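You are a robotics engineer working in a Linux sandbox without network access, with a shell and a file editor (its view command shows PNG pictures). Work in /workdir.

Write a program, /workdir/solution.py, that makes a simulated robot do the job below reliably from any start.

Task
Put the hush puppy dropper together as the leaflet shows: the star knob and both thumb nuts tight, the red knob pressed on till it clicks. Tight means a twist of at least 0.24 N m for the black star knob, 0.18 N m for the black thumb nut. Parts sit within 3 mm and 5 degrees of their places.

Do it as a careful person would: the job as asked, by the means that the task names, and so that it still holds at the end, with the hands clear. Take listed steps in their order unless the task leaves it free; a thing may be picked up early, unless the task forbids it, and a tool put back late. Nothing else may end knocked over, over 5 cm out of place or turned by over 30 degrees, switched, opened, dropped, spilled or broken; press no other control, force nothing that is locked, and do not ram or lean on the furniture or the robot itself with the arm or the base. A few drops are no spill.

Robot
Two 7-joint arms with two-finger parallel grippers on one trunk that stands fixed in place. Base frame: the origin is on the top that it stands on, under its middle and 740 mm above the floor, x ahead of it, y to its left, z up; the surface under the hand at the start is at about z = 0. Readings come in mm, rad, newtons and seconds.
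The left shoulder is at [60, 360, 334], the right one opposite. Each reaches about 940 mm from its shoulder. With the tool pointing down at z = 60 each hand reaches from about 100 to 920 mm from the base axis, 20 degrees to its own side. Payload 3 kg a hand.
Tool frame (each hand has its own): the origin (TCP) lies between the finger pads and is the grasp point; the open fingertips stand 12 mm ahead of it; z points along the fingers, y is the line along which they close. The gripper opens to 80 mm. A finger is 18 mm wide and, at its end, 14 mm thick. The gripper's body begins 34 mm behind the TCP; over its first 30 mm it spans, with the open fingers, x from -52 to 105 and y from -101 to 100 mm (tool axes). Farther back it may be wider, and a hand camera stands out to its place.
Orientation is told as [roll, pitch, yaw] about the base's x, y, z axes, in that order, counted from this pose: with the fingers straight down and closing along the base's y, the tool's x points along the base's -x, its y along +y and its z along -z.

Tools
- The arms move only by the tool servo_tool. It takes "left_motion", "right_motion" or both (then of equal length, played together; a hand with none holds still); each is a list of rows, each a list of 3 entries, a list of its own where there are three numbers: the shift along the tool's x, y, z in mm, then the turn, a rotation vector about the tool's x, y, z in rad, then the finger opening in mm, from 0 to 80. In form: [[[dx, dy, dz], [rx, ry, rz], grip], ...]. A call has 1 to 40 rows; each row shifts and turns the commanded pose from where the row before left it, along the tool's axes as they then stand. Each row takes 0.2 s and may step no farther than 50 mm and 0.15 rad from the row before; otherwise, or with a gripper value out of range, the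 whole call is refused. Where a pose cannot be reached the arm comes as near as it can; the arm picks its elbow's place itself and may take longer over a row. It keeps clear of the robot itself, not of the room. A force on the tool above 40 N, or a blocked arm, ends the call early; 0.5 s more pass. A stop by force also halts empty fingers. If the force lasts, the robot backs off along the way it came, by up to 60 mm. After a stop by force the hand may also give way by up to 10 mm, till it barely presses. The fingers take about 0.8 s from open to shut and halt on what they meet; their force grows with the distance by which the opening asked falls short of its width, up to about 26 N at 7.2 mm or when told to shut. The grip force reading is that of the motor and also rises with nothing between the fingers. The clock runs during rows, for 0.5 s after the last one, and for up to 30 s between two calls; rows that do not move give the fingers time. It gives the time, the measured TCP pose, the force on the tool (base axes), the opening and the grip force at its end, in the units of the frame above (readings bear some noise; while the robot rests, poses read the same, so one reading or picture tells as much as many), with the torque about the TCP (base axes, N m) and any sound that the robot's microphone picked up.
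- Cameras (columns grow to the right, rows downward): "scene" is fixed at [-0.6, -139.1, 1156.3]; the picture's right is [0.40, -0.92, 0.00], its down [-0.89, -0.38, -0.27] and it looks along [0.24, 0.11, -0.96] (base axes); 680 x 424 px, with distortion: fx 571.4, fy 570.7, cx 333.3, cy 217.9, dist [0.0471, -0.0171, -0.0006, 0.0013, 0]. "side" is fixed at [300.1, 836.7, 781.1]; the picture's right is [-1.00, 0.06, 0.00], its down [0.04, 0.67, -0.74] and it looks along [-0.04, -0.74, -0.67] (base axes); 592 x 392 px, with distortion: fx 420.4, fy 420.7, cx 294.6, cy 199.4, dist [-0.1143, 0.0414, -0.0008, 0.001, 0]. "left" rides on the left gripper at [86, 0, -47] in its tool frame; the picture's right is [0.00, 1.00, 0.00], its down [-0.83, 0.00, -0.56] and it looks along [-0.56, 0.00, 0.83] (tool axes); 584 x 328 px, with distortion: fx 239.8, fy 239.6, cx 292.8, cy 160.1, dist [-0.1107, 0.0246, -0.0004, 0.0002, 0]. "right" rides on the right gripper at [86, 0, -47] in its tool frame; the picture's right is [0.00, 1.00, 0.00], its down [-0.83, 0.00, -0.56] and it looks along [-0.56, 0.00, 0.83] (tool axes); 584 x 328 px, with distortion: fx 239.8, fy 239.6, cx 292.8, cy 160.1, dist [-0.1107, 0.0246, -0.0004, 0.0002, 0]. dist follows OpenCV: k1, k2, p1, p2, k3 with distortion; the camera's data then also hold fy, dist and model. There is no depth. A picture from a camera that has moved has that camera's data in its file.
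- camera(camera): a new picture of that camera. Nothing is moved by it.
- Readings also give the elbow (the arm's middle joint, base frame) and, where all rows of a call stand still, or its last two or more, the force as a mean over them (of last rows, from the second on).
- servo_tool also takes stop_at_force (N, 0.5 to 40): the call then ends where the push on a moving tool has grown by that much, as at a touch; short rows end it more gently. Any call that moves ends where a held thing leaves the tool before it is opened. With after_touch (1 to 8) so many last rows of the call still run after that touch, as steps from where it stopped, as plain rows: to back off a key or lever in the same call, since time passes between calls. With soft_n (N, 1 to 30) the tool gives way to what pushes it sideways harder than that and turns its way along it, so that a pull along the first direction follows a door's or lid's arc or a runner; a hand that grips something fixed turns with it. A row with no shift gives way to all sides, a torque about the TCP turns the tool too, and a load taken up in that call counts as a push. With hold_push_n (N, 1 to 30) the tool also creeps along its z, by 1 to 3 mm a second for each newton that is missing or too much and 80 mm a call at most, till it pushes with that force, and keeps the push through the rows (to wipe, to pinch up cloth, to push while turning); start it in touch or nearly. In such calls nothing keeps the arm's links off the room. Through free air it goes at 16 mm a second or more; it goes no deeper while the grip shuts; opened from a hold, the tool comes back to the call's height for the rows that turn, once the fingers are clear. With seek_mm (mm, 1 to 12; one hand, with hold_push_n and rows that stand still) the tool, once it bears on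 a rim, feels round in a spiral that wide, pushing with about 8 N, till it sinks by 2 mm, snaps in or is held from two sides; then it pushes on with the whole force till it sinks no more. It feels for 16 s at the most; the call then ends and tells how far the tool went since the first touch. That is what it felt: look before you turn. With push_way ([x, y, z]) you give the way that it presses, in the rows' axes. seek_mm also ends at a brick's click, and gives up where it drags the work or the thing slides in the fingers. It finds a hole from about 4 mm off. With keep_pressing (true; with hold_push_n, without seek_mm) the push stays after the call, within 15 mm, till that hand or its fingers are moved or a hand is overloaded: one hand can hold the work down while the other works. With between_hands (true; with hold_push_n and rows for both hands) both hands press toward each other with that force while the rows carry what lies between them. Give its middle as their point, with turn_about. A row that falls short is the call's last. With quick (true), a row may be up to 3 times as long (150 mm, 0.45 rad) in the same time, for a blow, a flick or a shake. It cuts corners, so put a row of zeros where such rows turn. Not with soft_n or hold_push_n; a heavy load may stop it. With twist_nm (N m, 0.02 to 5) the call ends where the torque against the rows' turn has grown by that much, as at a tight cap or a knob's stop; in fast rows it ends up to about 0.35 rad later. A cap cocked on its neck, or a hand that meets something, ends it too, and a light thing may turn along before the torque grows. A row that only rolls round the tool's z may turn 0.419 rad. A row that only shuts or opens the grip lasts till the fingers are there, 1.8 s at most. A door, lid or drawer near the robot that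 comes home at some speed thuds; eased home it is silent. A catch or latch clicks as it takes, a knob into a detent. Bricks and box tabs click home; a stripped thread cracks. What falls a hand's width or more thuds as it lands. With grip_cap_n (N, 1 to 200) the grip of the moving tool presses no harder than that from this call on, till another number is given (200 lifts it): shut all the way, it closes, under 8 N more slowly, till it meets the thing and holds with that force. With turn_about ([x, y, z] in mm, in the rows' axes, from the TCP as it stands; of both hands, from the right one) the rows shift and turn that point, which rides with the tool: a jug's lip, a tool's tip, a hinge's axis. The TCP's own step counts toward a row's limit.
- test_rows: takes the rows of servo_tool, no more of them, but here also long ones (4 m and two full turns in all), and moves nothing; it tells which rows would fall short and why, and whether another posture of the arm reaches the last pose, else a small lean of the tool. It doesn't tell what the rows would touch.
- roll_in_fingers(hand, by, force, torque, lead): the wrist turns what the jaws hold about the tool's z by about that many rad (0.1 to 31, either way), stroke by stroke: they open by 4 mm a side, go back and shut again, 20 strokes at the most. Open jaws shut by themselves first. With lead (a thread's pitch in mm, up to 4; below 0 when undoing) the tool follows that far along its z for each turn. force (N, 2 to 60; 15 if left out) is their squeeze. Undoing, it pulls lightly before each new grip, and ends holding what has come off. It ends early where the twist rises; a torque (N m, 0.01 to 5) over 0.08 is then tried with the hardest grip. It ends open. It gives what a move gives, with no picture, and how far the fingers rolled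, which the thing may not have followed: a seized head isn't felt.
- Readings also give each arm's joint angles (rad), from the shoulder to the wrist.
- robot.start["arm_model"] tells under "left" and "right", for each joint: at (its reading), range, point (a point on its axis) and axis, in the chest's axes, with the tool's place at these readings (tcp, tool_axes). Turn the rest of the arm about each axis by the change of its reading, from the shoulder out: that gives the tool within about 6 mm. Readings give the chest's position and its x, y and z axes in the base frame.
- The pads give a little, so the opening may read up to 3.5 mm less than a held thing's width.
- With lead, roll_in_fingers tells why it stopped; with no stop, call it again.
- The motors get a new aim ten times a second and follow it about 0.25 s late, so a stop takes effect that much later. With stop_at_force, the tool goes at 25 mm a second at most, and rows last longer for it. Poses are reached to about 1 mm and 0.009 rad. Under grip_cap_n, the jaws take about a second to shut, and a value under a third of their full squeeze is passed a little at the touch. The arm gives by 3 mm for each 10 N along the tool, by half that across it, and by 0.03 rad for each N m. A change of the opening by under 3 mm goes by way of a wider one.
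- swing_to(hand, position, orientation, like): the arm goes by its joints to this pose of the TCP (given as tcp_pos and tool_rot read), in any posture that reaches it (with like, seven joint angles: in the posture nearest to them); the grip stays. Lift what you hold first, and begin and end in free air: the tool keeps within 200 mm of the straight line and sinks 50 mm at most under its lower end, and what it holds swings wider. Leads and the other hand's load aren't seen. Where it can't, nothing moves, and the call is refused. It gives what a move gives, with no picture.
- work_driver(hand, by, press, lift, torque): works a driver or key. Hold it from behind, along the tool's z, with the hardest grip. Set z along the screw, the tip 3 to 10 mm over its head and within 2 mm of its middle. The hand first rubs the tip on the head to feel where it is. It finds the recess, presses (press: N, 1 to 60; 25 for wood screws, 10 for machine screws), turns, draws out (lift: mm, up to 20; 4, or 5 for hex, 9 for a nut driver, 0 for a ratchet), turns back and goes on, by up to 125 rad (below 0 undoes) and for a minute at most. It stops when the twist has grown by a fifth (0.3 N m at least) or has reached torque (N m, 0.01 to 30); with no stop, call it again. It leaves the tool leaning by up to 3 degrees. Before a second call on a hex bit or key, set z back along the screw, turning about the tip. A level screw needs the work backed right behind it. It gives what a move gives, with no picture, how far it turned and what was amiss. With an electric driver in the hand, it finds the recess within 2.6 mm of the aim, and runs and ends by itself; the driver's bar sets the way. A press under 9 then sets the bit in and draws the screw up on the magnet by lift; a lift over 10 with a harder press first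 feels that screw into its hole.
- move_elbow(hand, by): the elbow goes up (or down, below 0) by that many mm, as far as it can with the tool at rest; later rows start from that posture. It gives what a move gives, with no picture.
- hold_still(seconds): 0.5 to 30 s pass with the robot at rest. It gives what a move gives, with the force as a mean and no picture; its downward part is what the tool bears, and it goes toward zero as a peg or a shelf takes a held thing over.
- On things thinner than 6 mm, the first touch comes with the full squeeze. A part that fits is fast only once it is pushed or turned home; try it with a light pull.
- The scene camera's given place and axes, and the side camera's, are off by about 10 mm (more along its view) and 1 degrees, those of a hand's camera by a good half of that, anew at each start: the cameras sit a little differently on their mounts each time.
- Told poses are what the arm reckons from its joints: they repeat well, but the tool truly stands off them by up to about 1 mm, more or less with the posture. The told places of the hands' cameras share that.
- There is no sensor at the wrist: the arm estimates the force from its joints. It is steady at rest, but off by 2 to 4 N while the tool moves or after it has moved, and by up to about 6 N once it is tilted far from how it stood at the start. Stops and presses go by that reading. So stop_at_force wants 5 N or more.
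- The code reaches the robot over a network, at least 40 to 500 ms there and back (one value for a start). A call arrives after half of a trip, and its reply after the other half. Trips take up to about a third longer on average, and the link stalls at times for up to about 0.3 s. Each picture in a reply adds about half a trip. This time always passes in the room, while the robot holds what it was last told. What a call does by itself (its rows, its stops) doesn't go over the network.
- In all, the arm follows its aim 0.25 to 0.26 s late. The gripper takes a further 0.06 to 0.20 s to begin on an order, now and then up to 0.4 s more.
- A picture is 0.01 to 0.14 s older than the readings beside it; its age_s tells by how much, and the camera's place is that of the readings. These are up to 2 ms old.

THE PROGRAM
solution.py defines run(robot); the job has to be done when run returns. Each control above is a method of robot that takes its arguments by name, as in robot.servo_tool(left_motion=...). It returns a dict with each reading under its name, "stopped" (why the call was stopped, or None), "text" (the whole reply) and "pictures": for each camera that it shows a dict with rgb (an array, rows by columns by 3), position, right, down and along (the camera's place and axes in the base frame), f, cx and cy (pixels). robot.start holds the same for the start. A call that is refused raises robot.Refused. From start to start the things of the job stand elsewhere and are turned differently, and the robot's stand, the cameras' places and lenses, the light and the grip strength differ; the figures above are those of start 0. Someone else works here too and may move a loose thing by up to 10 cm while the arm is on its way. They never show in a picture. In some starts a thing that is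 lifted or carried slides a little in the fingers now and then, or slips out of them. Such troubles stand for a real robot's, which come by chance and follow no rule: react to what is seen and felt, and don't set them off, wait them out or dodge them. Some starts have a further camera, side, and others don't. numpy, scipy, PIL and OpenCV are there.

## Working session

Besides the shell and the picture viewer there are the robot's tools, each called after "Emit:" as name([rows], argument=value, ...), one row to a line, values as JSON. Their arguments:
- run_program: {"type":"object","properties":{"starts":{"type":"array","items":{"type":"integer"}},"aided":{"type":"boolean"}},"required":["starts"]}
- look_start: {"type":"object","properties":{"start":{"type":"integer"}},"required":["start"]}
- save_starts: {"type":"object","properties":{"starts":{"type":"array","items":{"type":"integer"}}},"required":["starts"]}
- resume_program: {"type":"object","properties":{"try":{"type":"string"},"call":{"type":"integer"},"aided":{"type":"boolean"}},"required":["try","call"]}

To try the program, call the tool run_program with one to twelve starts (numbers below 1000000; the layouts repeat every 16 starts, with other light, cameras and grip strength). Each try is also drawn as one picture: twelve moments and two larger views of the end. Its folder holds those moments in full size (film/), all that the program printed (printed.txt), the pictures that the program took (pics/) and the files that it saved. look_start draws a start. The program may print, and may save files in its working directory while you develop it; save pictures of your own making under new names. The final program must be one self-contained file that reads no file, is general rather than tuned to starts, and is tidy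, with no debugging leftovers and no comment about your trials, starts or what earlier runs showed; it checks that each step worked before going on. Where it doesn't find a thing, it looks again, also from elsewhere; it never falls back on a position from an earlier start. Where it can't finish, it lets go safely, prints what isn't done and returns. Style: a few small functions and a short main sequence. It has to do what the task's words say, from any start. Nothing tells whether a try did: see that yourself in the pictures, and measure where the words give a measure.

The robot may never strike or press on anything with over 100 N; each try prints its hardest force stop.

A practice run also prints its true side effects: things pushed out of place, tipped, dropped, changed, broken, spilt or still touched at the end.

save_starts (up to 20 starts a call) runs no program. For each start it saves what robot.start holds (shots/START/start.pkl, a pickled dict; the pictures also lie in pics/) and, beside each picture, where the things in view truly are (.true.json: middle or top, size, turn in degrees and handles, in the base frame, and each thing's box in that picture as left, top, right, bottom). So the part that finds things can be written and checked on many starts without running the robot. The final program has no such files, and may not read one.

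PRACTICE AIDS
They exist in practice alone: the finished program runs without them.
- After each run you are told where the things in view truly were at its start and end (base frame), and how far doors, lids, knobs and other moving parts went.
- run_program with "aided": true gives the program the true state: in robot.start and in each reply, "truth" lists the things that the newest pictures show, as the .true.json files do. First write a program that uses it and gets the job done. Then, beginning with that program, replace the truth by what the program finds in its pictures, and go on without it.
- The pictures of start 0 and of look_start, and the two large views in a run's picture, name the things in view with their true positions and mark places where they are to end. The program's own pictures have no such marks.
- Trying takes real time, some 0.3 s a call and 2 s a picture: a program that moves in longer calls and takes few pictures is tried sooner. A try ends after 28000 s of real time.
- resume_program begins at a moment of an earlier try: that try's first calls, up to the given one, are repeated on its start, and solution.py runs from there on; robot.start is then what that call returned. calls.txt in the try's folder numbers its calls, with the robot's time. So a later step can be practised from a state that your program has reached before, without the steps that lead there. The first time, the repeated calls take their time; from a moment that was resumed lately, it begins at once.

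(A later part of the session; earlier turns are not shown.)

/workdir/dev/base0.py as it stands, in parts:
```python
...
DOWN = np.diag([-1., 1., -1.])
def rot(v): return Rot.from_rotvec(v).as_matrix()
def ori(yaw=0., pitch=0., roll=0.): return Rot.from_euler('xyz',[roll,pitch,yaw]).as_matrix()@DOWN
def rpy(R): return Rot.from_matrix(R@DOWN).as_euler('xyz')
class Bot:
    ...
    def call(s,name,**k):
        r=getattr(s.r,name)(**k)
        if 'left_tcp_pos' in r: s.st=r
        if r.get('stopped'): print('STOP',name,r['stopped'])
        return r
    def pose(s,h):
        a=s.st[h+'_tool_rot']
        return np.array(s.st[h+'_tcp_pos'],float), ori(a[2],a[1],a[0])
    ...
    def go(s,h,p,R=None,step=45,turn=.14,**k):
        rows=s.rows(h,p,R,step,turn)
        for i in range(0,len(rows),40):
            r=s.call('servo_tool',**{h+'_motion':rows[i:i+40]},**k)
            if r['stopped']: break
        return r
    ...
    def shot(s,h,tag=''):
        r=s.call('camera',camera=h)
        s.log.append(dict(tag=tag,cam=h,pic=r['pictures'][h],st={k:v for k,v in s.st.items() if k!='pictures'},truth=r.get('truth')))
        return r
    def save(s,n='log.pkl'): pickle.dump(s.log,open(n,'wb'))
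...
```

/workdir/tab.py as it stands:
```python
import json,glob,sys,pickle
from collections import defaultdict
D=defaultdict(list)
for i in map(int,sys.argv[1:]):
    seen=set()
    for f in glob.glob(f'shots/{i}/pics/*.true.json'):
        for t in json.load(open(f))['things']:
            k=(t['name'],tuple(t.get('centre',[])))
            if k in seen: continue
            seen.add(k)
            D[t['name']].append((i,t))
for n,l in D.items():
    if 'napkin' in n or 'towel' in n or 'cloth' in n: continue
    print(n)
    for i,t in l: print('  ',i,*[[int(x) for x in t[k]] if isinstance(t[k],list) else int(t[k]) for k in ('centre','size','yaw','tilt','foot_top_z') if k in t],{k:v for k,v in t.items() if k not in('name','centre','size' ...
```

View /workdir/v/lf0.png

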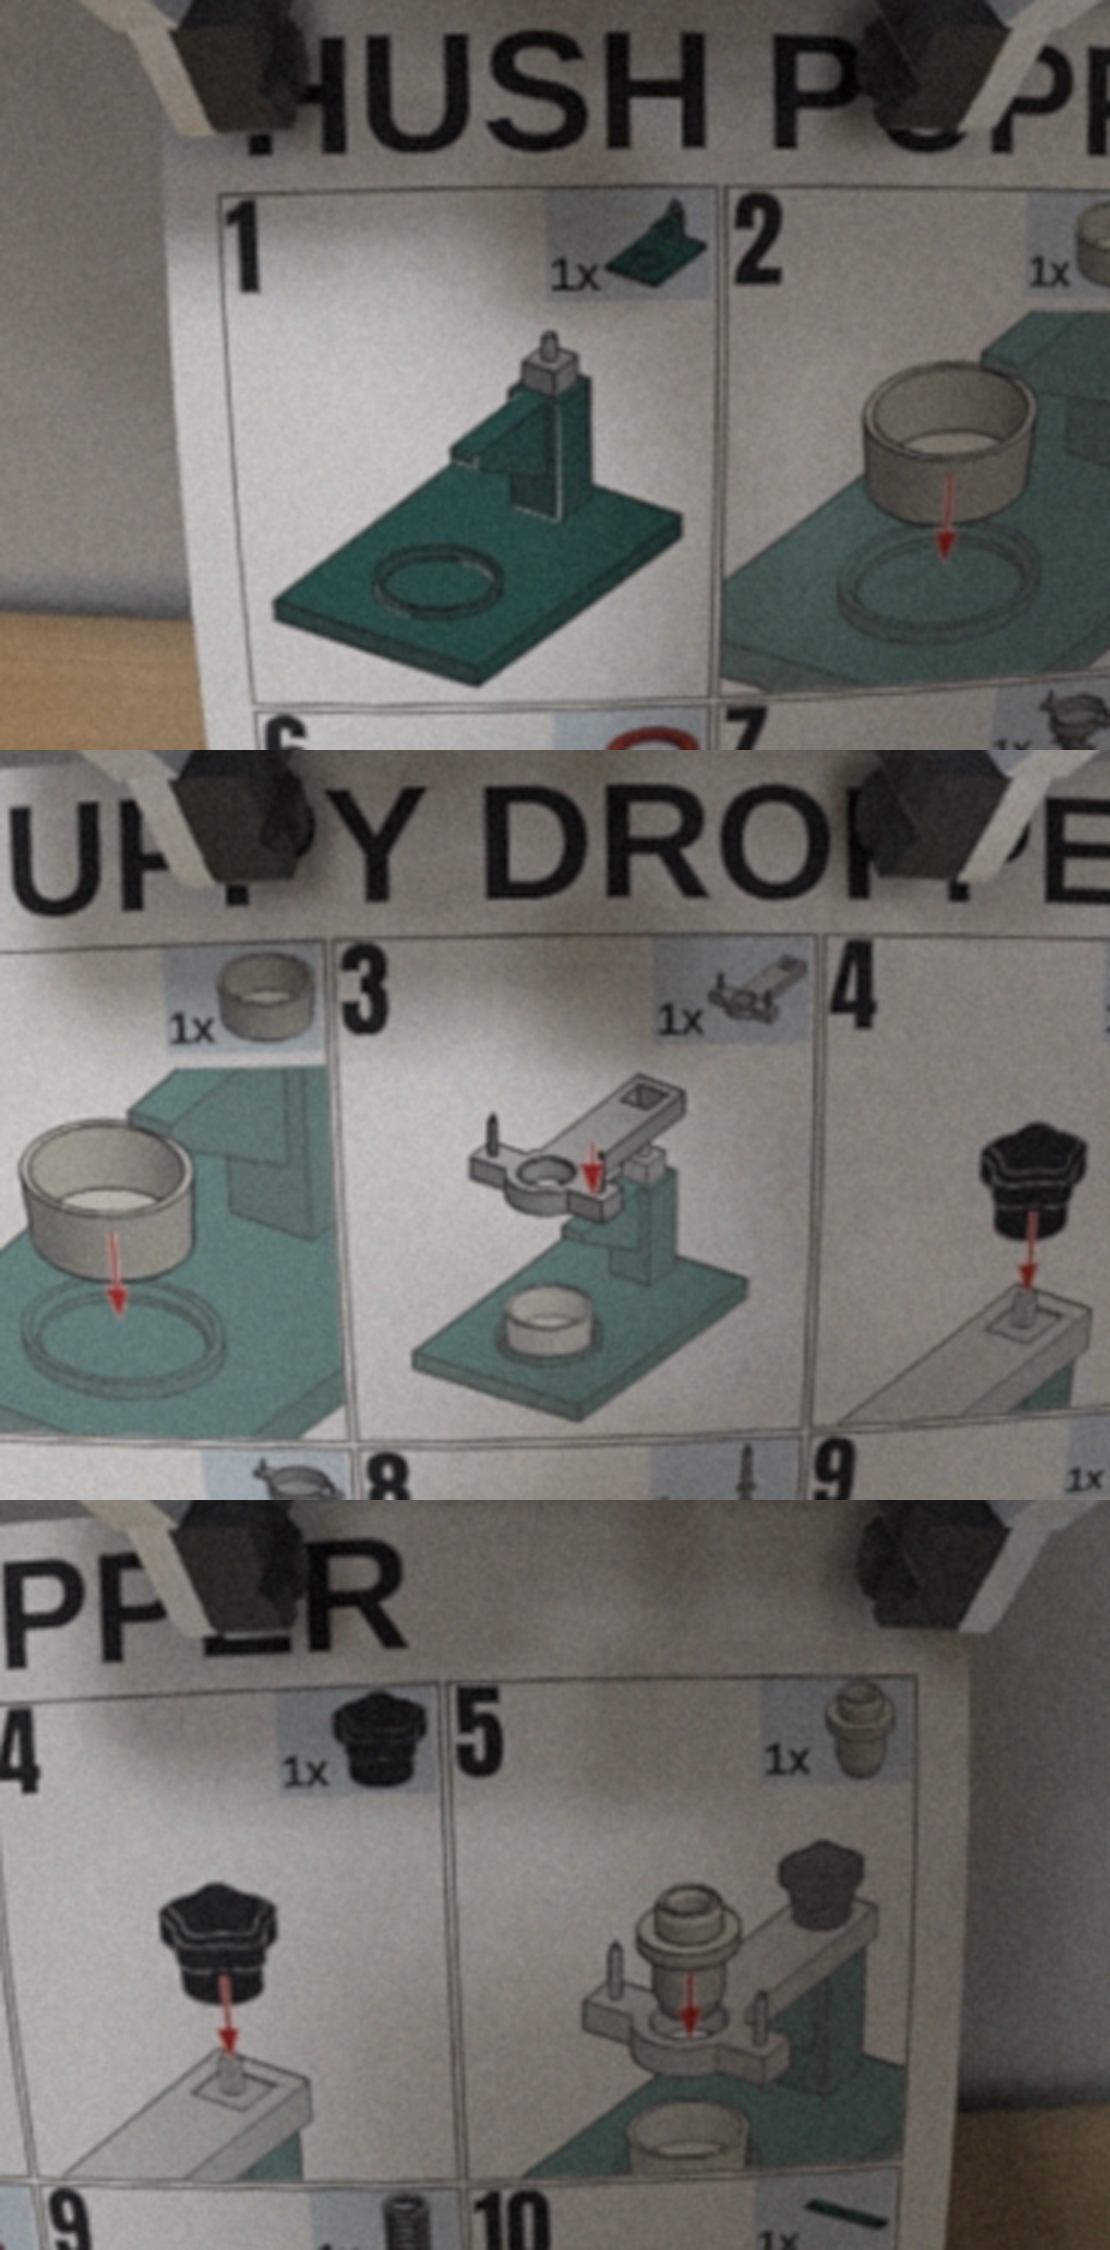

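View /workdir/v/lf1.png

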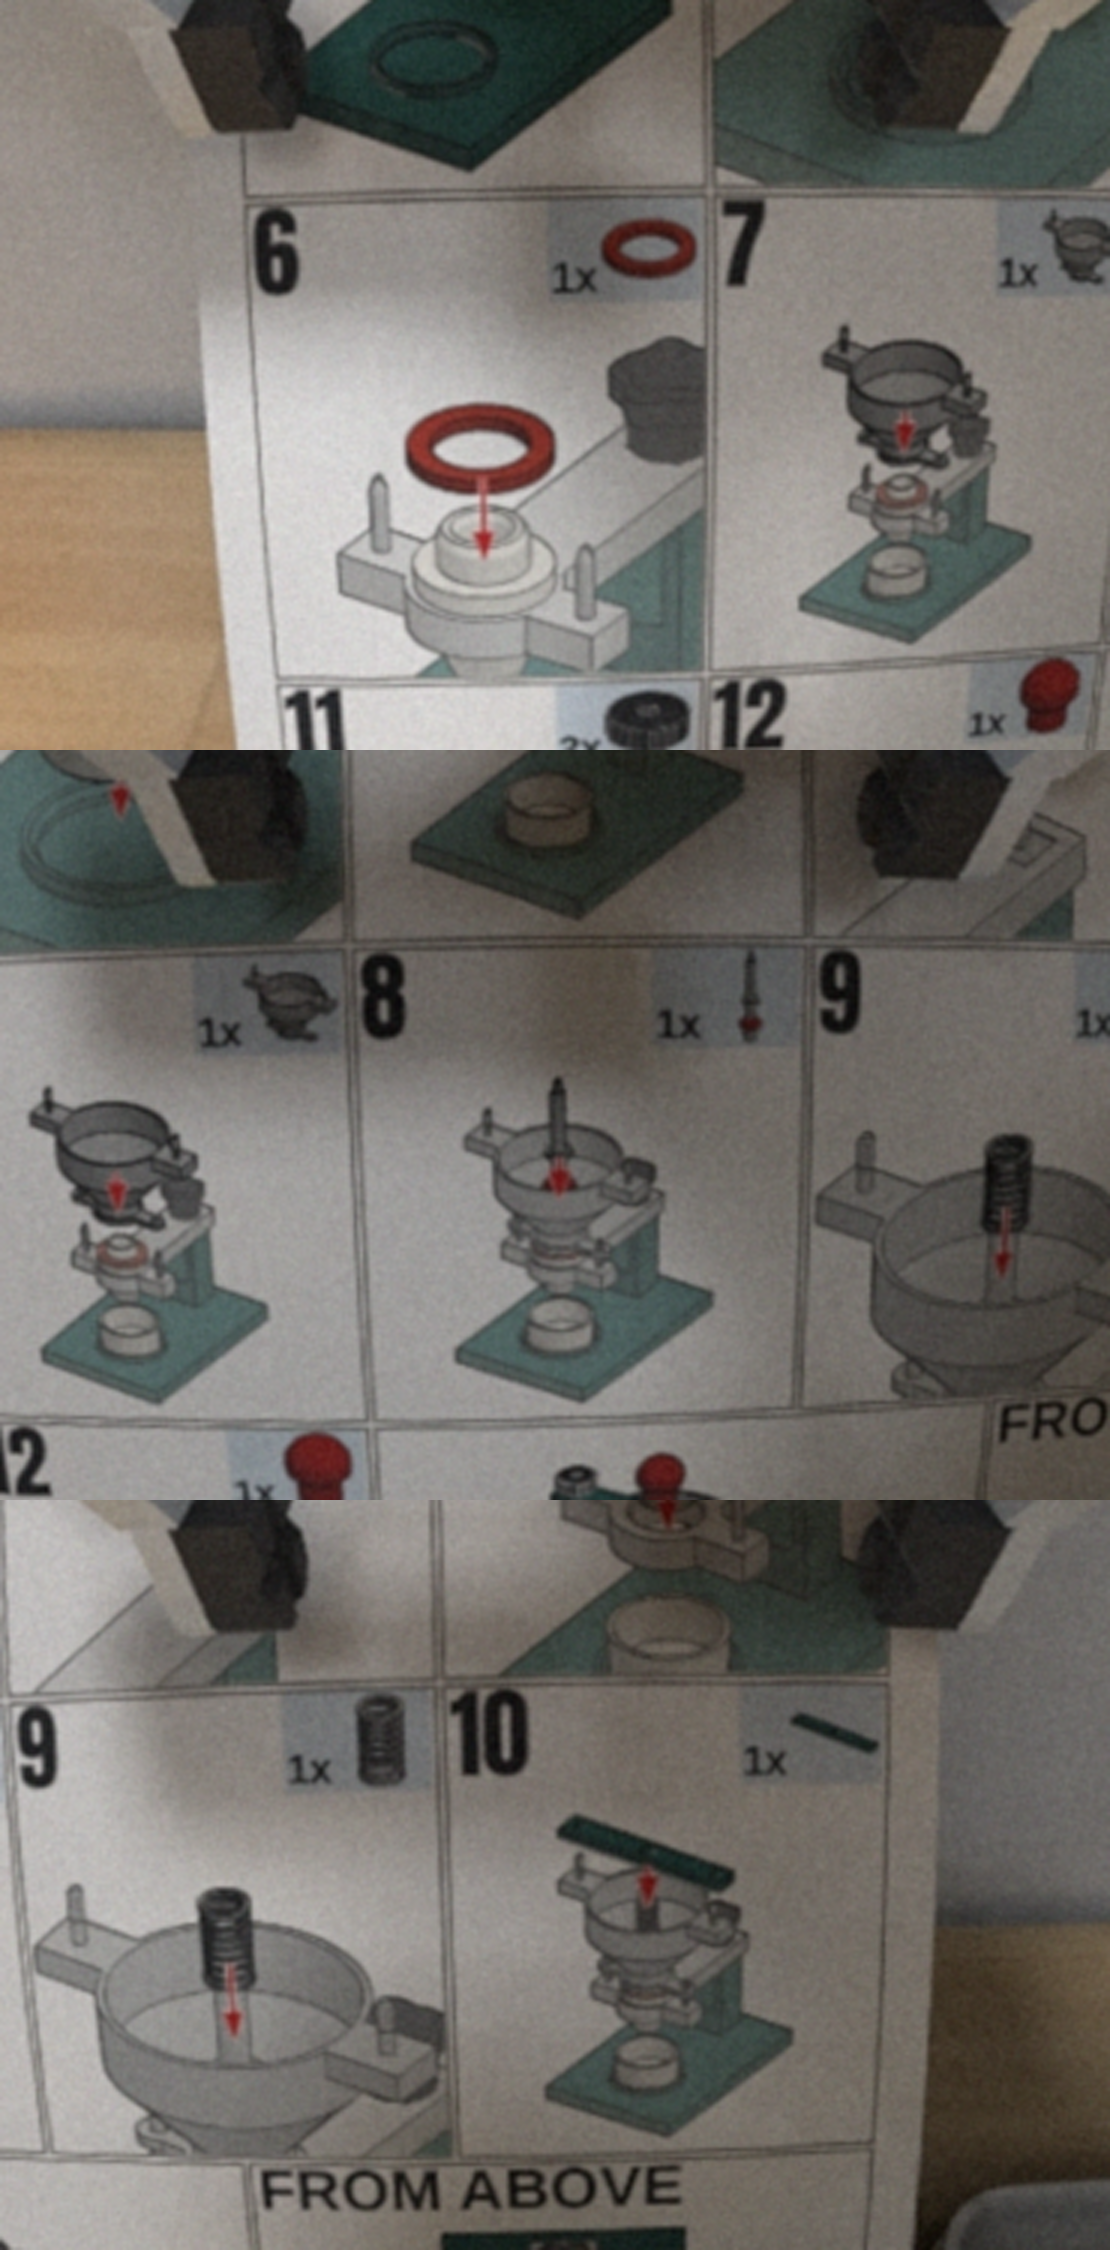

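View /workdir/v/lf2.png

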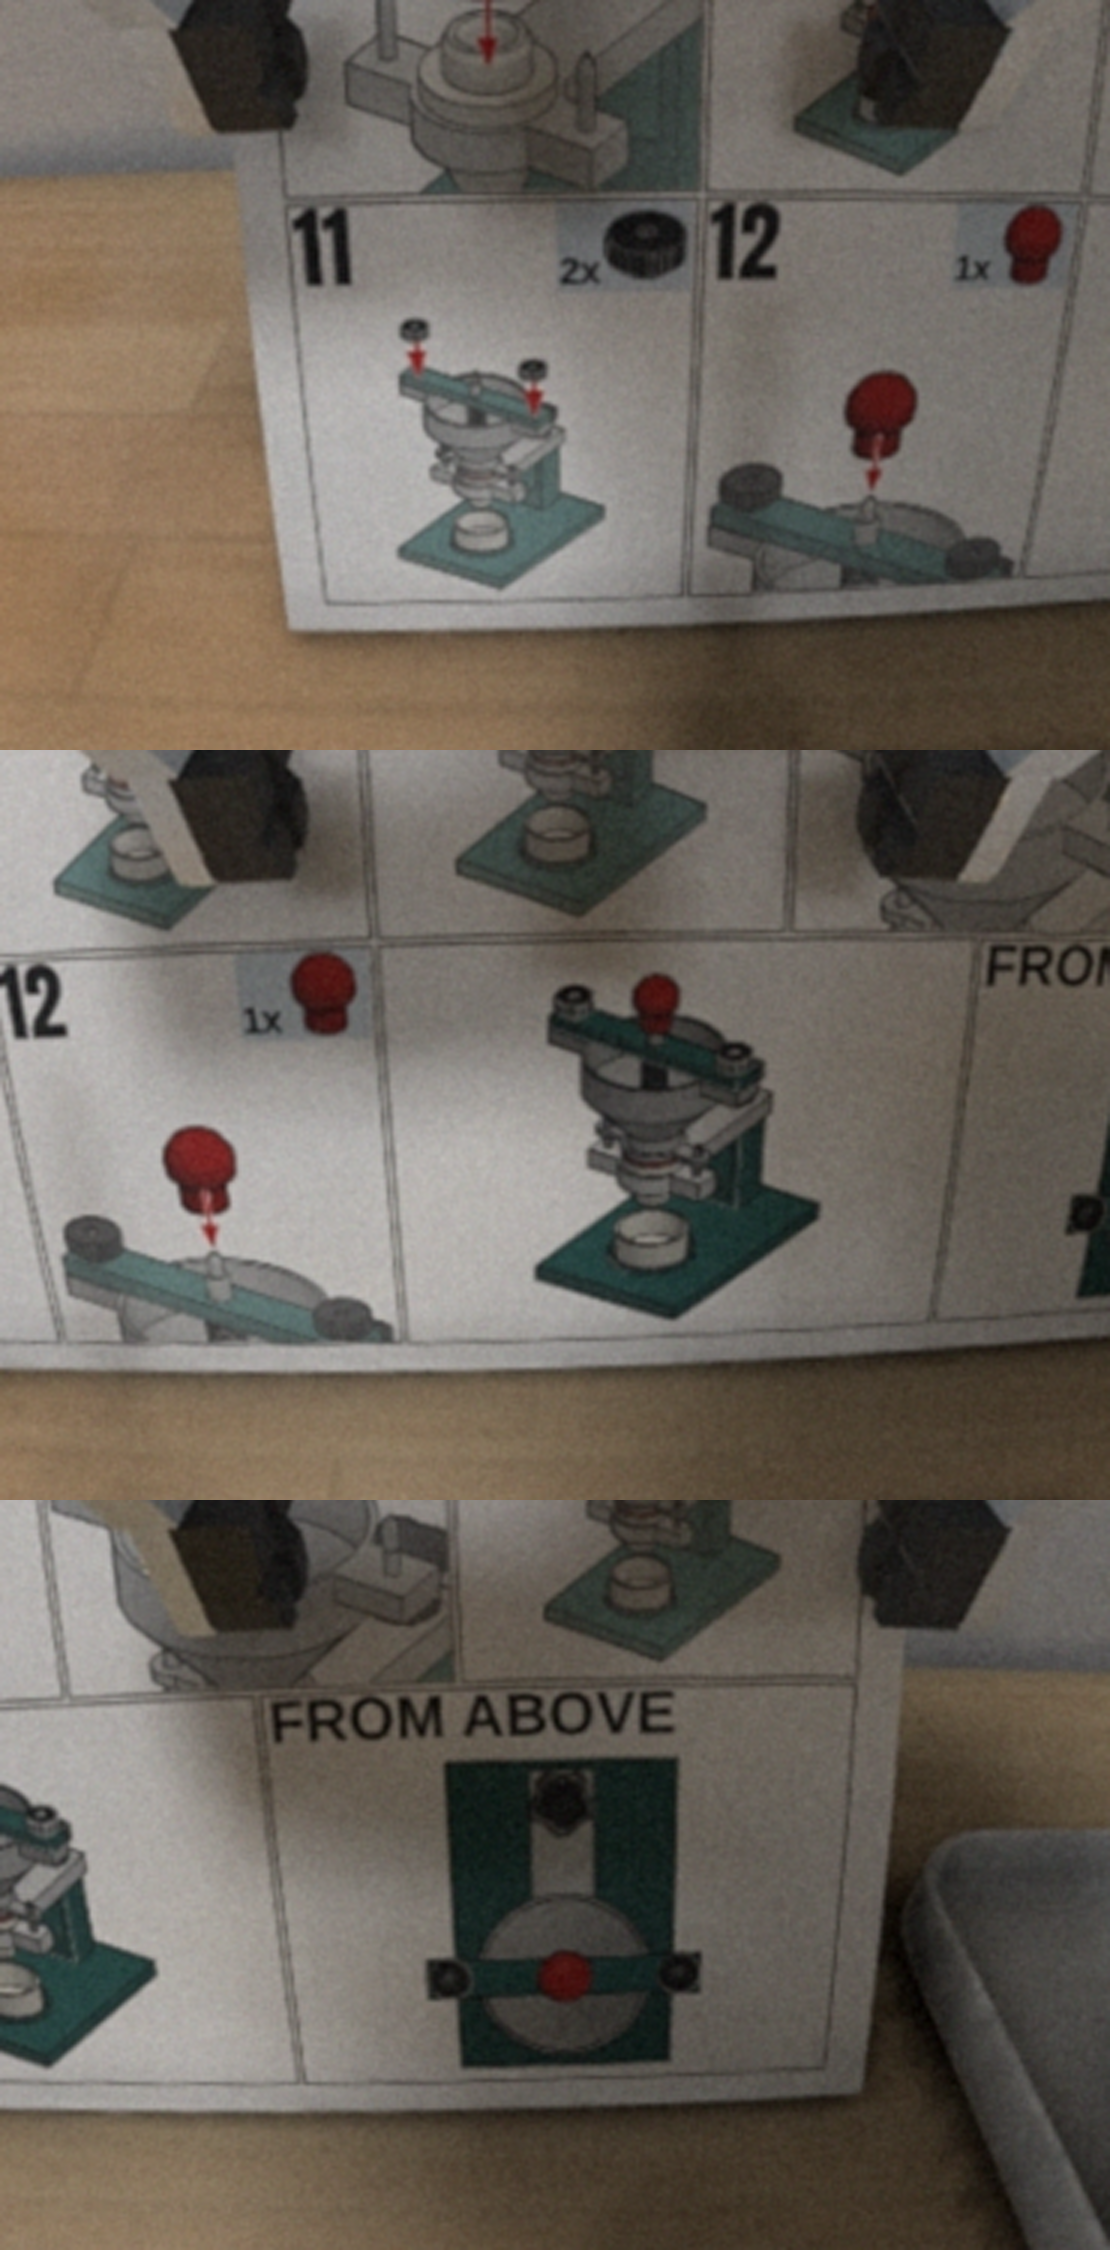

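View /workdir/runs/003_start0/film.png

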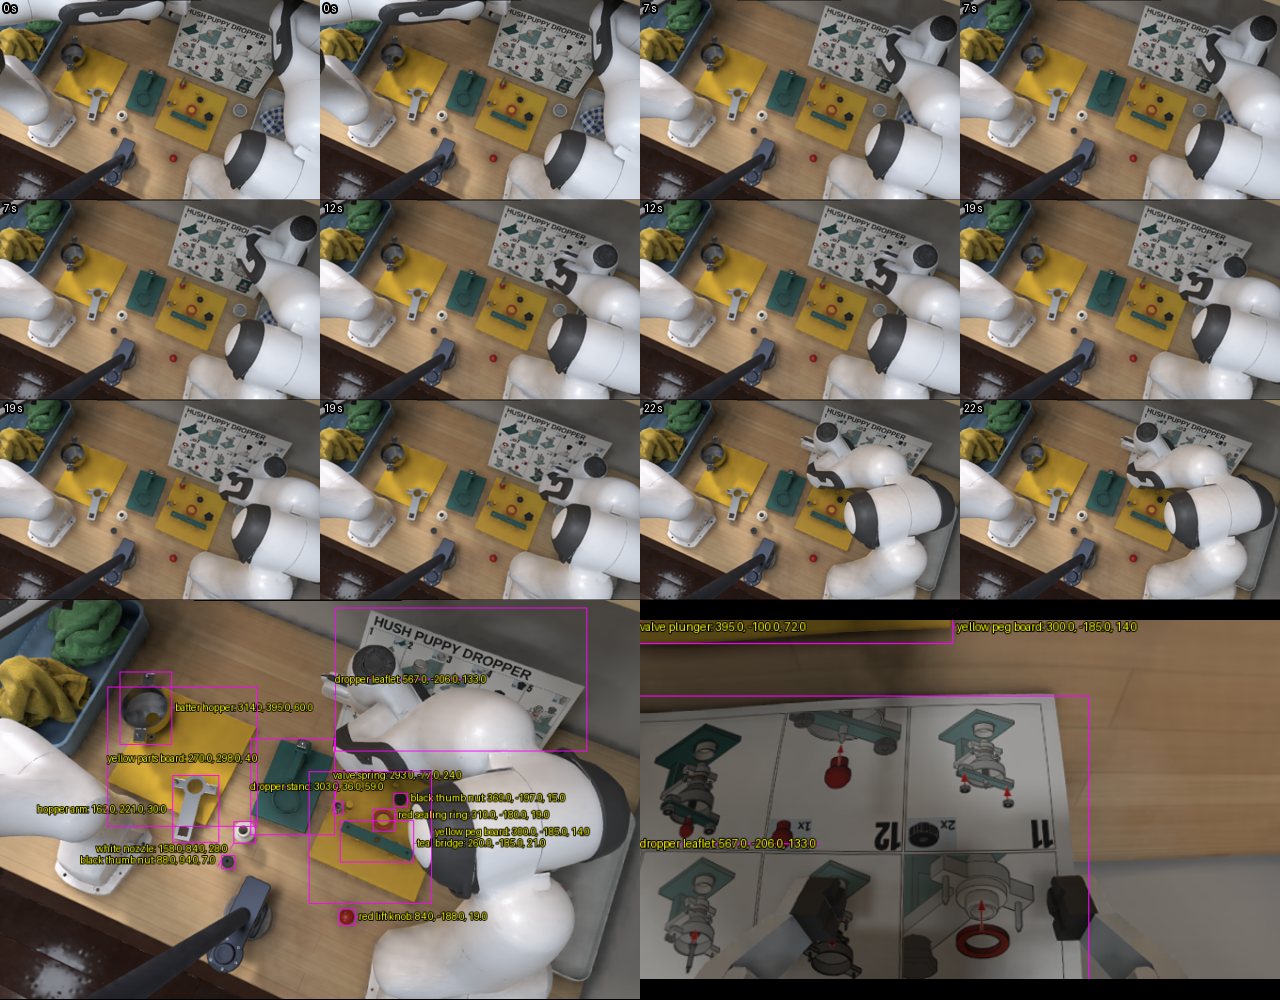

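```bash
cd /workdir; python3 -c "
import pickle,glob,numpy as np
np.set_printoptions(precision=3,suppress=True,linewidth=200)
for i in list(range(18))+[20,25,29,31,33,1001,1005,1007,50001,50004]:
    d=pickle.load(open(f'shots/{i}/start.pkl','rb'))
    p=d['pictures']['right'];s=d['pictures']['scene']
    print(i,d['left_tcp_pos'],d['right_tcp_pos'],d['right_tool_rot'],p['rgb'].shape[:2],p['f'],p['cx'],p['cy'],p['dist'][:2],p['model'],(p['position']-d['right_tcp_pos']).round(1),s['position'],'side' in d['pictures'],d['arm_model']['left']['point'][0])
"
```

```text
0 [481.4, 58.9, 397.5] [559.4, -391.6, 361.8] [0.0, 0.0, 0.0] (328, 584) 239.8 292.8 160.1 [-0.111  0.025] radial [-85.2  -0.6  47.4] [  -0.6 -139.1 1156.3] True [60.0, 360.0, 0.0]
1 [518.1, 460.0, 341.4] [550.5, -24.4, 334.4] [0.0, 0.0, 0.0] (328, 584) 239.8 292.8 160.1 [-0.111  0.025] radial [-85.9   0.7  47.1] [  22.3  250.9 1151.3] True [60.0, 360.0, 0.0]
2 [560.5, 150.6, 354.2] [617.0, -316.8, 346.0] [0.0, 0.0, 0.0] (328, 584) 239.8 292.8 160.1 [-0.111  0.025] radial [-84.8   0.   47.2] [-95.6  17.3 877.1] True [60.0, 360.0, 0.0]
3 [457.5, 398.5, 329.2] [643.8, -132.4, 335.0] [0.0, 0.0, 0.0] (328, 584) 239.8 292.8 160.1 [-0.111  0.025] radial [-88.2   1.1  46. ] [ 254.1  275.5 1150.6] True [60.0, 360.0, 0.0]
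4 [488.0, 424.3, 337.9] [558.4, -41.4, 346.1] [0.0, -0.002, 0.0] (328, 584) 239.8 292.8 160.1 [-0.111  0.025] radial [-86.9  -0.1  47.1] [-116.2 -151.4 1397.3] True [60.0, 360.0, 0.0]
5 [620.0, 290.3, 366.5] [617.8, -281.5, 301.2] [0.0, -0.002, -0.009] (328, 584) 239.8 292.8 160.1 [-0.111  0.025] radial [-87.    1.5  46.7] [ -50.3  -77.5 1061. ] True [60.0, 360.0, 0.0]
6 [488.6, 222.7, 401.1] [483.6, -202.9, 390.7] [0.0, 0.0, 0.0] (328, 584) 239.8 292.8 160.1 [-0.111  0.025] radial [-84.8  -1.3  46.8] [ -53.1 -113.2 1111.9] True [60.0, 360.0, 0.0]
7 [462.3, 289.7, 374.6] [555.0, -73.6, 337.7] [0.0, 0.0, 0.0] (328, 584) 239.8 292.8 160.1 [-0.111  0.025] radial [-84.9   0.2  46.9] [  21.7  -47.9 1072.6] True [60.0, 360.0, 0.0]
8 [628.4, 243.2, 317.0] [516.2, -188.1, 368.1] [0.0, 0.0, 0.002] (328, 584) 239.8 292.8 160.1 [-0.111  0.025] radial [-84.8   0.4  46.9] [ -49.2 -100.7 1053.1] True [60.0, 360.0, 0.0]
9 [586.8, 304.0, 369.1] [503.2, -137.6, 327.2] [0.0, 0.0, 0.0] (328, 584) 239.8 292.8 160.1 [-0.111  0.025] radial [-85.4  -1.1  46.9] [  41.4  -35.3 1100. ] True [60.0, 360.0, 0.0]
10 [494.2, 309.3, 310.6] [589.3, -143.2, 325.4] [0.0, 0.0, 0.0] (328, 584) 239.8 292.8 160.1 [-0.111  0.025] radial [-84.7  -0.7  46.5] [-96.4  12.2 875.5] True [60.0, 360.0, 0.0]
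11 [664.5, 161.6, 391.4] [525.2, -220.3, 314.1] [0.0, 0.0, 0.002] (328, 584) 239.8 292.8 160.1 [-0.111  0.025] radial [-86.6   0.3  46.9] [ -19.4  130.1 1051.8] True [60.0, 360.0, 0.0]
12 [484.5, 6.1, 331.9] [441.6, -441.4, 336.0] [0.0, 0.0, 0.0] (328, 584) 239.8 292.8 160.1 [-0.111  0.025] radial [-86.6  -0.4  47. ] [-117.5   82.4 1090.5] True [60.0, 360.0, 0.0]
13 [505.3, 411.2, 307.1] [549.0, -42.9, 325.8] [0.0, 0.0, 0.0] (328, 584) 239.8 292.8 160.1 [-0.111  0.025] radial [-85.3   1.1  46.9] [ -45.6   51.4 1099.3] True [60.0, 360.0, 0.0]
14 [570.6, 402.3, 347.3] [500.9, -155.6, 323.0] [0.0, 0.0, 0.0] (328, 584) 239.8 292.8 160.1 [-0.111  0.025] radial [-86.8   0.   47. ] [  55.8  159.7 1106.9] True [60.0, 360.0, 0.0]
15 [566.6, 15.6, 399.7] [417.0, -402.1, 340.0] [0.002, 0.002, 0.0] (328, 584) 239.8 292.8 160.1 [-0.111  0.025] radial [-86.4   0.5  47.3] [-180.5  -73.6 1403.2] True [60.0, 360.0, 0.0]
16 [508.4, 120.9, 366.0] [473.4, -377.3, 318.1] [-0.002, 0.002, 0.002] (328, 584) 239.8 292.8 160.1 [-0.111  0.025] radial [-85.    0.1  47. ] [  35.8   34.3 1154.4] True [60.0, 360.0, 0.0]
17 [479.7, 470.2, 340.7] [554.9, -74.5, 305.3] [0.0, 0.0, 0.0] (328, 584) 239.8 292.8 160.1 [-0.111  0.025] radial [-86.7   0.2  47.1] [ -21.1   20.7 1115.6] True [60.0, 360.0, 0.0]
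20 [453.6, 291.1, 356.5] [567.0, -67.2, 302.2] [0.0, 0.0, 0.0] (328, 584) 239.8 292.8 160.1 [-0.111  0.025] radial [-85.9  -1.4  46.8] [ 113.8  199.2 1141.3] True [60.0, 360.0, 0.0]
25 [467.7, 226.8, 367.4] [648.3, -181.4, 345.3] [0.0, 0.0, 0.0] (328, 584) 239.8 292.8 160.1 [-0.111  0.025] radial [-85.5  -1.1  46.9] [  98.1    0.7 1491.8] True [60.0, 360.0, 0.0]
29 [529.8, 397.4, 305.8] [483.4, -39.8, 387.5] [0.0, 0.0, 0.0] (328, 584) 239.8 292.8 160.1 [-0.111  0.025] radial [-86.2  -0.9  46.9] [ -33.6 -114.6 1076.6] True [60.0, 360.0, 0.0]
31 [593.9, 26.2, 350.1] [399.0, -360.2, 380.6] [-0.004, 0.002, 0.0] (328, 584) 239.8 292.8 160.1 [-0.111  0.025] radial [-86.9   0.3  46.8] [ -39.4  -45.8 1072.1] True [60.0, 360.0, 0.0]
33 [547.8, 408.3, 378.3] [599.6, -48.6, 336.0] [0.0, 0.0, 0.0] (328, 584) 239.8 292.8 160.1 [-0.111  0.025] radial [-86.6  -0.1  46.8] [  -3.7   38.5 1111. ] True [60.0, 360.0, 0.0]
1001 [494.1, 249.8, 375.5] [653.5, -226.2, 403.0] [0.0, 0.0, 0.0] (328, 584) 239.8 292.8 160.1 [-0.111  0.025] radial [-84.7   0.1  47. ] [  31.9  -36.3 1155.5] True [60.0, 360.0, 0.0]
1005 [447.4, 377.2, 348.5] [658.3, -25.1, 331.8] [0.0, 0.0, 0.0] (328, 584) 239.8 292.8 160.1 [-0.111  0.025] radial [-85.7   1.2  46.9] [ -26.9   89.5 1079. ] True [60.0, 360.0, 0.0]
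1007 [538.8, 104.2, 313.1] [392.9, -334.8, 311.6] [-0.002, 0.0, -0.003] (328, 584) 239.8 292.8 160.1 [-0.111  0.025] radial [-86.3   0.1  47.2] [-94.1  -7.3 876.7] True [60.0, 360.0, 0.0]
50001 [519.8, 404.9, 306.2] [626.8, -41.3, 327.5] [0.0, -0.002, 0.002] (328, 584) 239.8 292.8 160.1 [-0.111  0.025] radial [-85.4   1.   47. ] [  22.9  -18.6 1097.4] True [60.0, 360.0, 0.0]
50004 [532.4, 409.7, 294.1] [509.8, -124.2, 340.7] [0.0, 0.002, 0.0] (328, 584) 239.8 292.8 160.1 [-0.111  0.025] radial [-86.6  -1.   47.1] [   3.    29.7 1113. ] True [60.0, 360.0, 0.0]
```

```bash
cd /workdir
cat > dev/kin0.py <<'E'
def frame(R=np.eye(3), p=(0,0,0)):
    R,p=np.asarray(R,float),np.asarray(p,float)
    T=np.zeros(np.broadcast_shapes(R.shape[:-2],p.shape[:-1])+(4,4)); T[...,:3,:3]=R; T[...,:3,3]=p; T[...,3,3]=1
    return T
class Kin:
    def __init__(s,start,side):
        m=start['arm_model'][side]; c=np.array(start['chest position'])
        s.at=np.array(m['at']); s.lo,s.hi=np.array(m['range']).T
        s.pt=np.array(m['point'])+c; s.ax=np.array(m['axis']); s.ax/=np.linalg.norm(s.ax,axis=1)[:,None]
        s.T0=frame(np.array(m['tool_axes']).T,np.array(m['tcp'])+c); s.sign=s.ax[0,2]
    def fk(s,q):
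        T=np.tile(np.eye(4),(len(q),1,1)); P=[];A=[]
        for i in range(7):
            P.append(T[:,:3,:3]@s.pt[i]+T[:,:3,3]); A.append(T[:,:3,:3]@s.ax[i])
            R=rot((q[:,i]-s.at[i])[:,None]*s.ax[i]); T=T@frame(R,s.pt[i]-R@s.pt[i])
        return T@s.T0,np.stack(P,1),np.stack(A,1)
    def ik(s,G,margin=.12):
        d=G[:,:3,3]-207*G[:,:3,2]-s.pt[0]; hd=np.arctan2(d[:,1],d[:,0])
        M=G[:,:3,:3]@DOWN; yaw=np.arctan2(M[:,1,0]-M[:,0,1],M[:,0,0]+M[:,1,1])
        q=np.tile([0,0,0,2.3,0,.85,0.],(len(G),1)); q[:,0]=s.sign*hd
        q[:,6]=(s.sign*(hd-yaw)+.785+np.pi)%(2*np.pi)-np.pi-.785
        for i in range(60):
            T,P,A=s.fk(q)
            e=np.hstack([G[:,:3,3]-T[:,:3,3],250*Rot.from_matrix(G[:,:3,:3]@T[:,:3,:3].transpose(0,2,1)).as_rotvec()])
            J=np.concatenate([np.cross(A,T[:,None,:3,3]-P),250*A],2)
            dq=(J@np.linalg.solve(J.transpose(0,2,1)@J+400*np.eye(6),e[...,None]))[...,0]
            q=np.clip(q+dq/np.maximum(1,np.abs(dq).max(1,keepdims=True)/.2),s.lo+margin,s.hi-margin)
        return q,np.linalg.norm(e,axis=1)<1
def viewpose(target,dist,az,off):
    # camera looks along azimuth az, 'off' rad from straight down
    R=ori(az,.593-off)
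    return frame(R,np.array(target,float)-R@np.array([-.56,0,.83])*dist-R@np.array([86,0,-47.]))
def swing(b,h,T):
    q,ok=b.kin[h].ik(T[None])
    if not ok[0]: print('no ik',T[:3,3].round()); return False
    try:
        r=b.call('swing_to',hand=h,position=T[:3,3].tolist(),orientation=rpy(T[:3,:3]).tolist(),like=q[0].tolist())
    except b.r.Refused as e:
        print('refused',T[:3,3].round(),e); return False
    print('swing',h,r['time_s'],(b.pose(h)[0]-T[:3,3]).round(1),q[0].round(2),(np.array(r[h+'_joint angles'])-q[0]).round(2))
    return True
E
cat > dev/e2.py <<'E'
def run(robot):
    b=Bot(robot); b.kin={h:Kin(robot.start,h) for h in('left','right')}
    t0=time.time()
    park={'left':frame(ori(.3),[400,480,380]),'right':frame(ori(-.1),[400,-400,380])}
    tr={t['name']:np.array(t['centre']) for t in robot.start['truth']}
    for h in park: swing(b,h,park[h])
    for h,sg in(('right',-1),('left',1)):
        for y,x,az,off in((400,330,0,0),(200,330,0,0),(0,330,0,0),(0,200,-.9,0),(-100,200,-1.4,.3)):
            if swing(b,h,viewpose([x,sg*y,0],400,sg*az,off)): b.shot(h,'survey')
        # roll about tool axis
        for yaw in(.6,0,-.6,-1.2,-1.8,-2.4,-3):
            T=frame(ori(sg*yaw),[330,sg*80,230])
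            if yaw==.6: swing(b,h,T)
            else: b.go(h,T[:3,3],T[:3,:3])
            b.shot(h,'roll')
        names={'right':['valve plunger','red sealing ring','black star knob','valve spring','white drip cup'],'left':['dropper stand','hopper arm','white nozzle','batter hopper']}[h]
        for n in names:
            for az,off in((0,.7),(-.8,.2),(-1.6,.7),(-2.8,.6)):
                for dist in range(130,400,10):
                    T=viewpose(tr[n],dist,sg*az,off)
                    if T[2,3]>160: break
                q,ok=b.kin[h].ik(T[None])
                if not ok[0]: print('no ik',n,az); continue
                b.go(h,T[:3,3],T[:3,:3]); print(n,(b.pose(h)[0]-T[:3,3]).round(1),q[0].round(2),(np.array(b.st[h+'_joint angles'])-q[0]).round(2))
                b.shot(h,n)
            b.go(h,[380,sg*120,220],ori(-sg*1.))
        b.go(h,[380,sg*120,340],ori(-sg*1.))
        swing(b,h,park[h])
    r=robot.test_rows(right_motion=[[[316,212,360],[0,0,0],80]]); print(r)
    r=robot.test_rows(right_motion=[[[0,0,100],[0,0,0],80]]); print({k:v for k,v in r.items() if k!='truth'})
    b.save(); print(time.time()-t0); print('.'*3000)
E
cat dev/base0.py dev/kin0.py dev/e2.py > solution.py
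```

```text
(no output)
```

Emit:
run_program(starts=[13,7], aided=true)

```text
start 13: the program ran to its end; ended at 137 s after 107 calls; force stops 0; side effects: none; picture: runs/004_start13/film.png
truly, at the start (base frame, mm): dropper stand middle [368.0, 169.0, 59.0], turned -93.0 degrees; white drip cup middle [330.0, -283.0, 13.0], turned -173.0 degrees; hopper arm middle [362.0, 319.0, 30.0], turned 81.0 degrees; white nozzle middle [184.0, 207.0, 28.0], turned -149.0 degrees; red sealing ring middle [360.0, -80.0, 19.0], turned -90.0 degrees; batter hopper middle [337.0, 503.0, 60.0], turned -82.0 degrees; valve plunger middle [445.0, 0.0, 72.0], turned -90.0 degrees; valve spring middle [231.0, -173.0, 24.0], turned 177.0 degrees; teal bridge middle [310.0, -85.0, 21.0], turned -90.0 degrees; black star knob middle [279.0, 65.0, 16.0], turned -54.0 degrees; black thumb nut middle [333.0, 38.0, 15.0], turned -15.0 degrees; black thumb nut middle [166.0, -120.0, 7.0], turned 109.0 degrees; red lift knob middle [432.0, 61.0, 19.0], turned -62.0 degrees; dropper leaflet middle [614.0, -77.0, 133.0], turned -91.0 degrees; yellow parts board middle [354.0, 393.0, 4.0], turned -95.0 degrees; yellow peg board middle [350.0, -85.0, 14.0], turned -90.0 degrees
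truly, at the end (base frame, mm): dropper stand middle [368.0, 169.0, 59.0], turned -93.0 degrees; white drip cup middle [330.0, -283.0, 13.0], turned -173.0 degrees; hopper arm middle [362.0, 319.0, 30.0], turned 81.0 degrees; white nozzle middle [184.0, 207.0, 28.0], turned -149.0 degrees; red sealing ring middle [360.0, -80.0, 19.0], turned -90.0 degrees; batter hopper middle [337.0, 503.0, 60.0], turned -82.0 degrees; valve plunger middle [445.0, 0.0, 72.0], turned -90.0 degrees; valve spring middle [231.0, -173.0, 24.0], turned 177.0 degrees; teal bridge middle [310.0, -85.0, 21.0], turned -90.0 degrees; black star knob middle [279.0, 65.0, 16.0], turned -54.0 degrees; black thumb nut middle [333.0, 38.0, 15.0], turned -15.0 degrees; black thumb nut middle [166.0, -120.0, 7.0], turned 109.0 degrees; red lift knob middle [432.0, 61.0, 19.0], turned -62.0 degrees; blue napkin middle [480.0, -443.0, 25.0], its own corners [[474.0, -481.0, 5.0], [546.0, -498.0, 11.0], [532.0, -482.0, 34.0], [450.0, -382.0, 5.0]], 23% lying open; red napkin middle [296.0, -440.0, 26.0], its own corners [[309.0, -447.0, 14.0], [371.0, -493.0, 14.0], [275.0, -428.0, 43.0], [189.0, -378.0, 1.0]], 30% lying open; white linen tray middle [400.0, -462.0, 13.0], turned 0.0 degrees
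................................................................................................................................................................................................................................................................................................................................................................................................................................................................................................................................................................................................................................................................................................................................................................................................................................................................................................................................................................................................................................................................................................................................................................................................................................................................................................................................................................................................................................................................................................................................................................................................................................................................................................................................................................................................................................................................................................................................................................................................................................................................................................................................................................................................................................................................................................................................................................................................................................................................................................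...................................................................................................

start 7: the program ran to its end; ended at 168 s after 121 calls; force stops 0; side effects: none; picture: runs/004_start7/film.png
truly, at the start (base frame, mm): dropper stand middle [314.0, 201.0, 59.0], turned 68.0 degrees; white drip cup middle [196.0, 2.0, 17.0], turned -2.0 degrees; hopper arm middle [309.0, 375.0, 30.0], turned -90.0 degrees; white nozzle middle [451.0, -58.0, 36.0], turned 31.0 degrees; red sealing ring middle [360.0, -30.0, 19.0], turned -90.0 degrees; batter hopper middle [408.0, 538.0, 60.0], turned -93.0 degrees; valve plunger middle [445.0, 50.0, 72.0], turned -90.0 degrees; valve spring middle [361.0, -81.0, 24.0], turned -164.0 degrees; teal bridge middle [310.0, -35.0, 21.0], turned -90.0 degrees; black star knob middle [163.0, 124.0, 14.0], turned -154.0 degrees; black thumb nut middle [379.0, -198.0, 7.0], turned -120.0 degrees; black thumb nut middle [276.0, -214.0, 7.0], turned -29.0 degrees; red lift knob middle [180.0, -211.0, 19.0], turned 152.0 degrees; dropper leaflet middle [613.0, -13.0, 133.0], turned -93.0 degrees; yellow peg board middle [350.0, -35.0, 14.0], turned -90.0 degrees; yellow parts board middle [350.0, 435.0, 4.0], turned -90.0 degrees
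truly, at the end (base frame, mm): dropper stand middle [314.0, 201.0, 59.0], turned 68.0 degrees; white drip cup middle [196.0, 2.0, 17.0], turned -2.0 degrees; hopper arm middle [309.0, 375.0, 30.0], turned -90.0 degrees; white nozzle middle [451.0, -58.0, 36.0], turned 31.0 degrees; red sealing ring middle [360.0, -30.0, 19.0], turned -90.0 degrees; batter hopper middle [408.0, 538.0, 60.0], turned -93.0 degrees; valve plunger middle [445.0, 50.0, 72.0], turned -90.0 degrees; valve spring middle [361.0, -81.0, 24.0], turned -164.0 degrees; teal bridge middle [310.0, -35.0, 21.0], turned -90.0 degrees; black star knob middle [163.0, 124.0, 14.0], turned -154.0 degrees; black thumb nut middle [379.0, -198.0, 7.0], turned -120.0 degrees; black thumb nut middle [276.0, -214.0, 7.0], turned -29.0 degrees; red lift knob middle [180.0, -211.0, 19.0], turned 152.0 degrees; blue napkin middle [480.0, -393.0, 25.0], its own corners [[474.0, -431.0, 5.0], [546.0, -448.0, 11.0], [532.0, -432.0, 34.0], [450.0, -332.0, 5.0]], 23% lying open; red napkin middle [296.0, -390.0, 26.0], its own corners [[309.0, -397.0, 14.0], [371.0, -443.0, 14.0], [275.0, -378.0, 43.0], [189.0, -328.0, 1.0]], 30% lying open; white linen tray middle [400.0, -412.0, 13.0], turned 0.0 degrees
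................................................................................................................................................................................................................................................................................................................................................................................................................................................................................................................................................................................................................................................................................................................................................................................................................................................................................................................................................................................................................................................................................................................................................................................................................................................................................................................................................................................................................................................................................................................................................................................................................................................................................................................................................................................................................................................................................................................................................................................................................................................................................................................................................................................................................................................................................................................................................................................................................................................................................................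...................................................................................................
```

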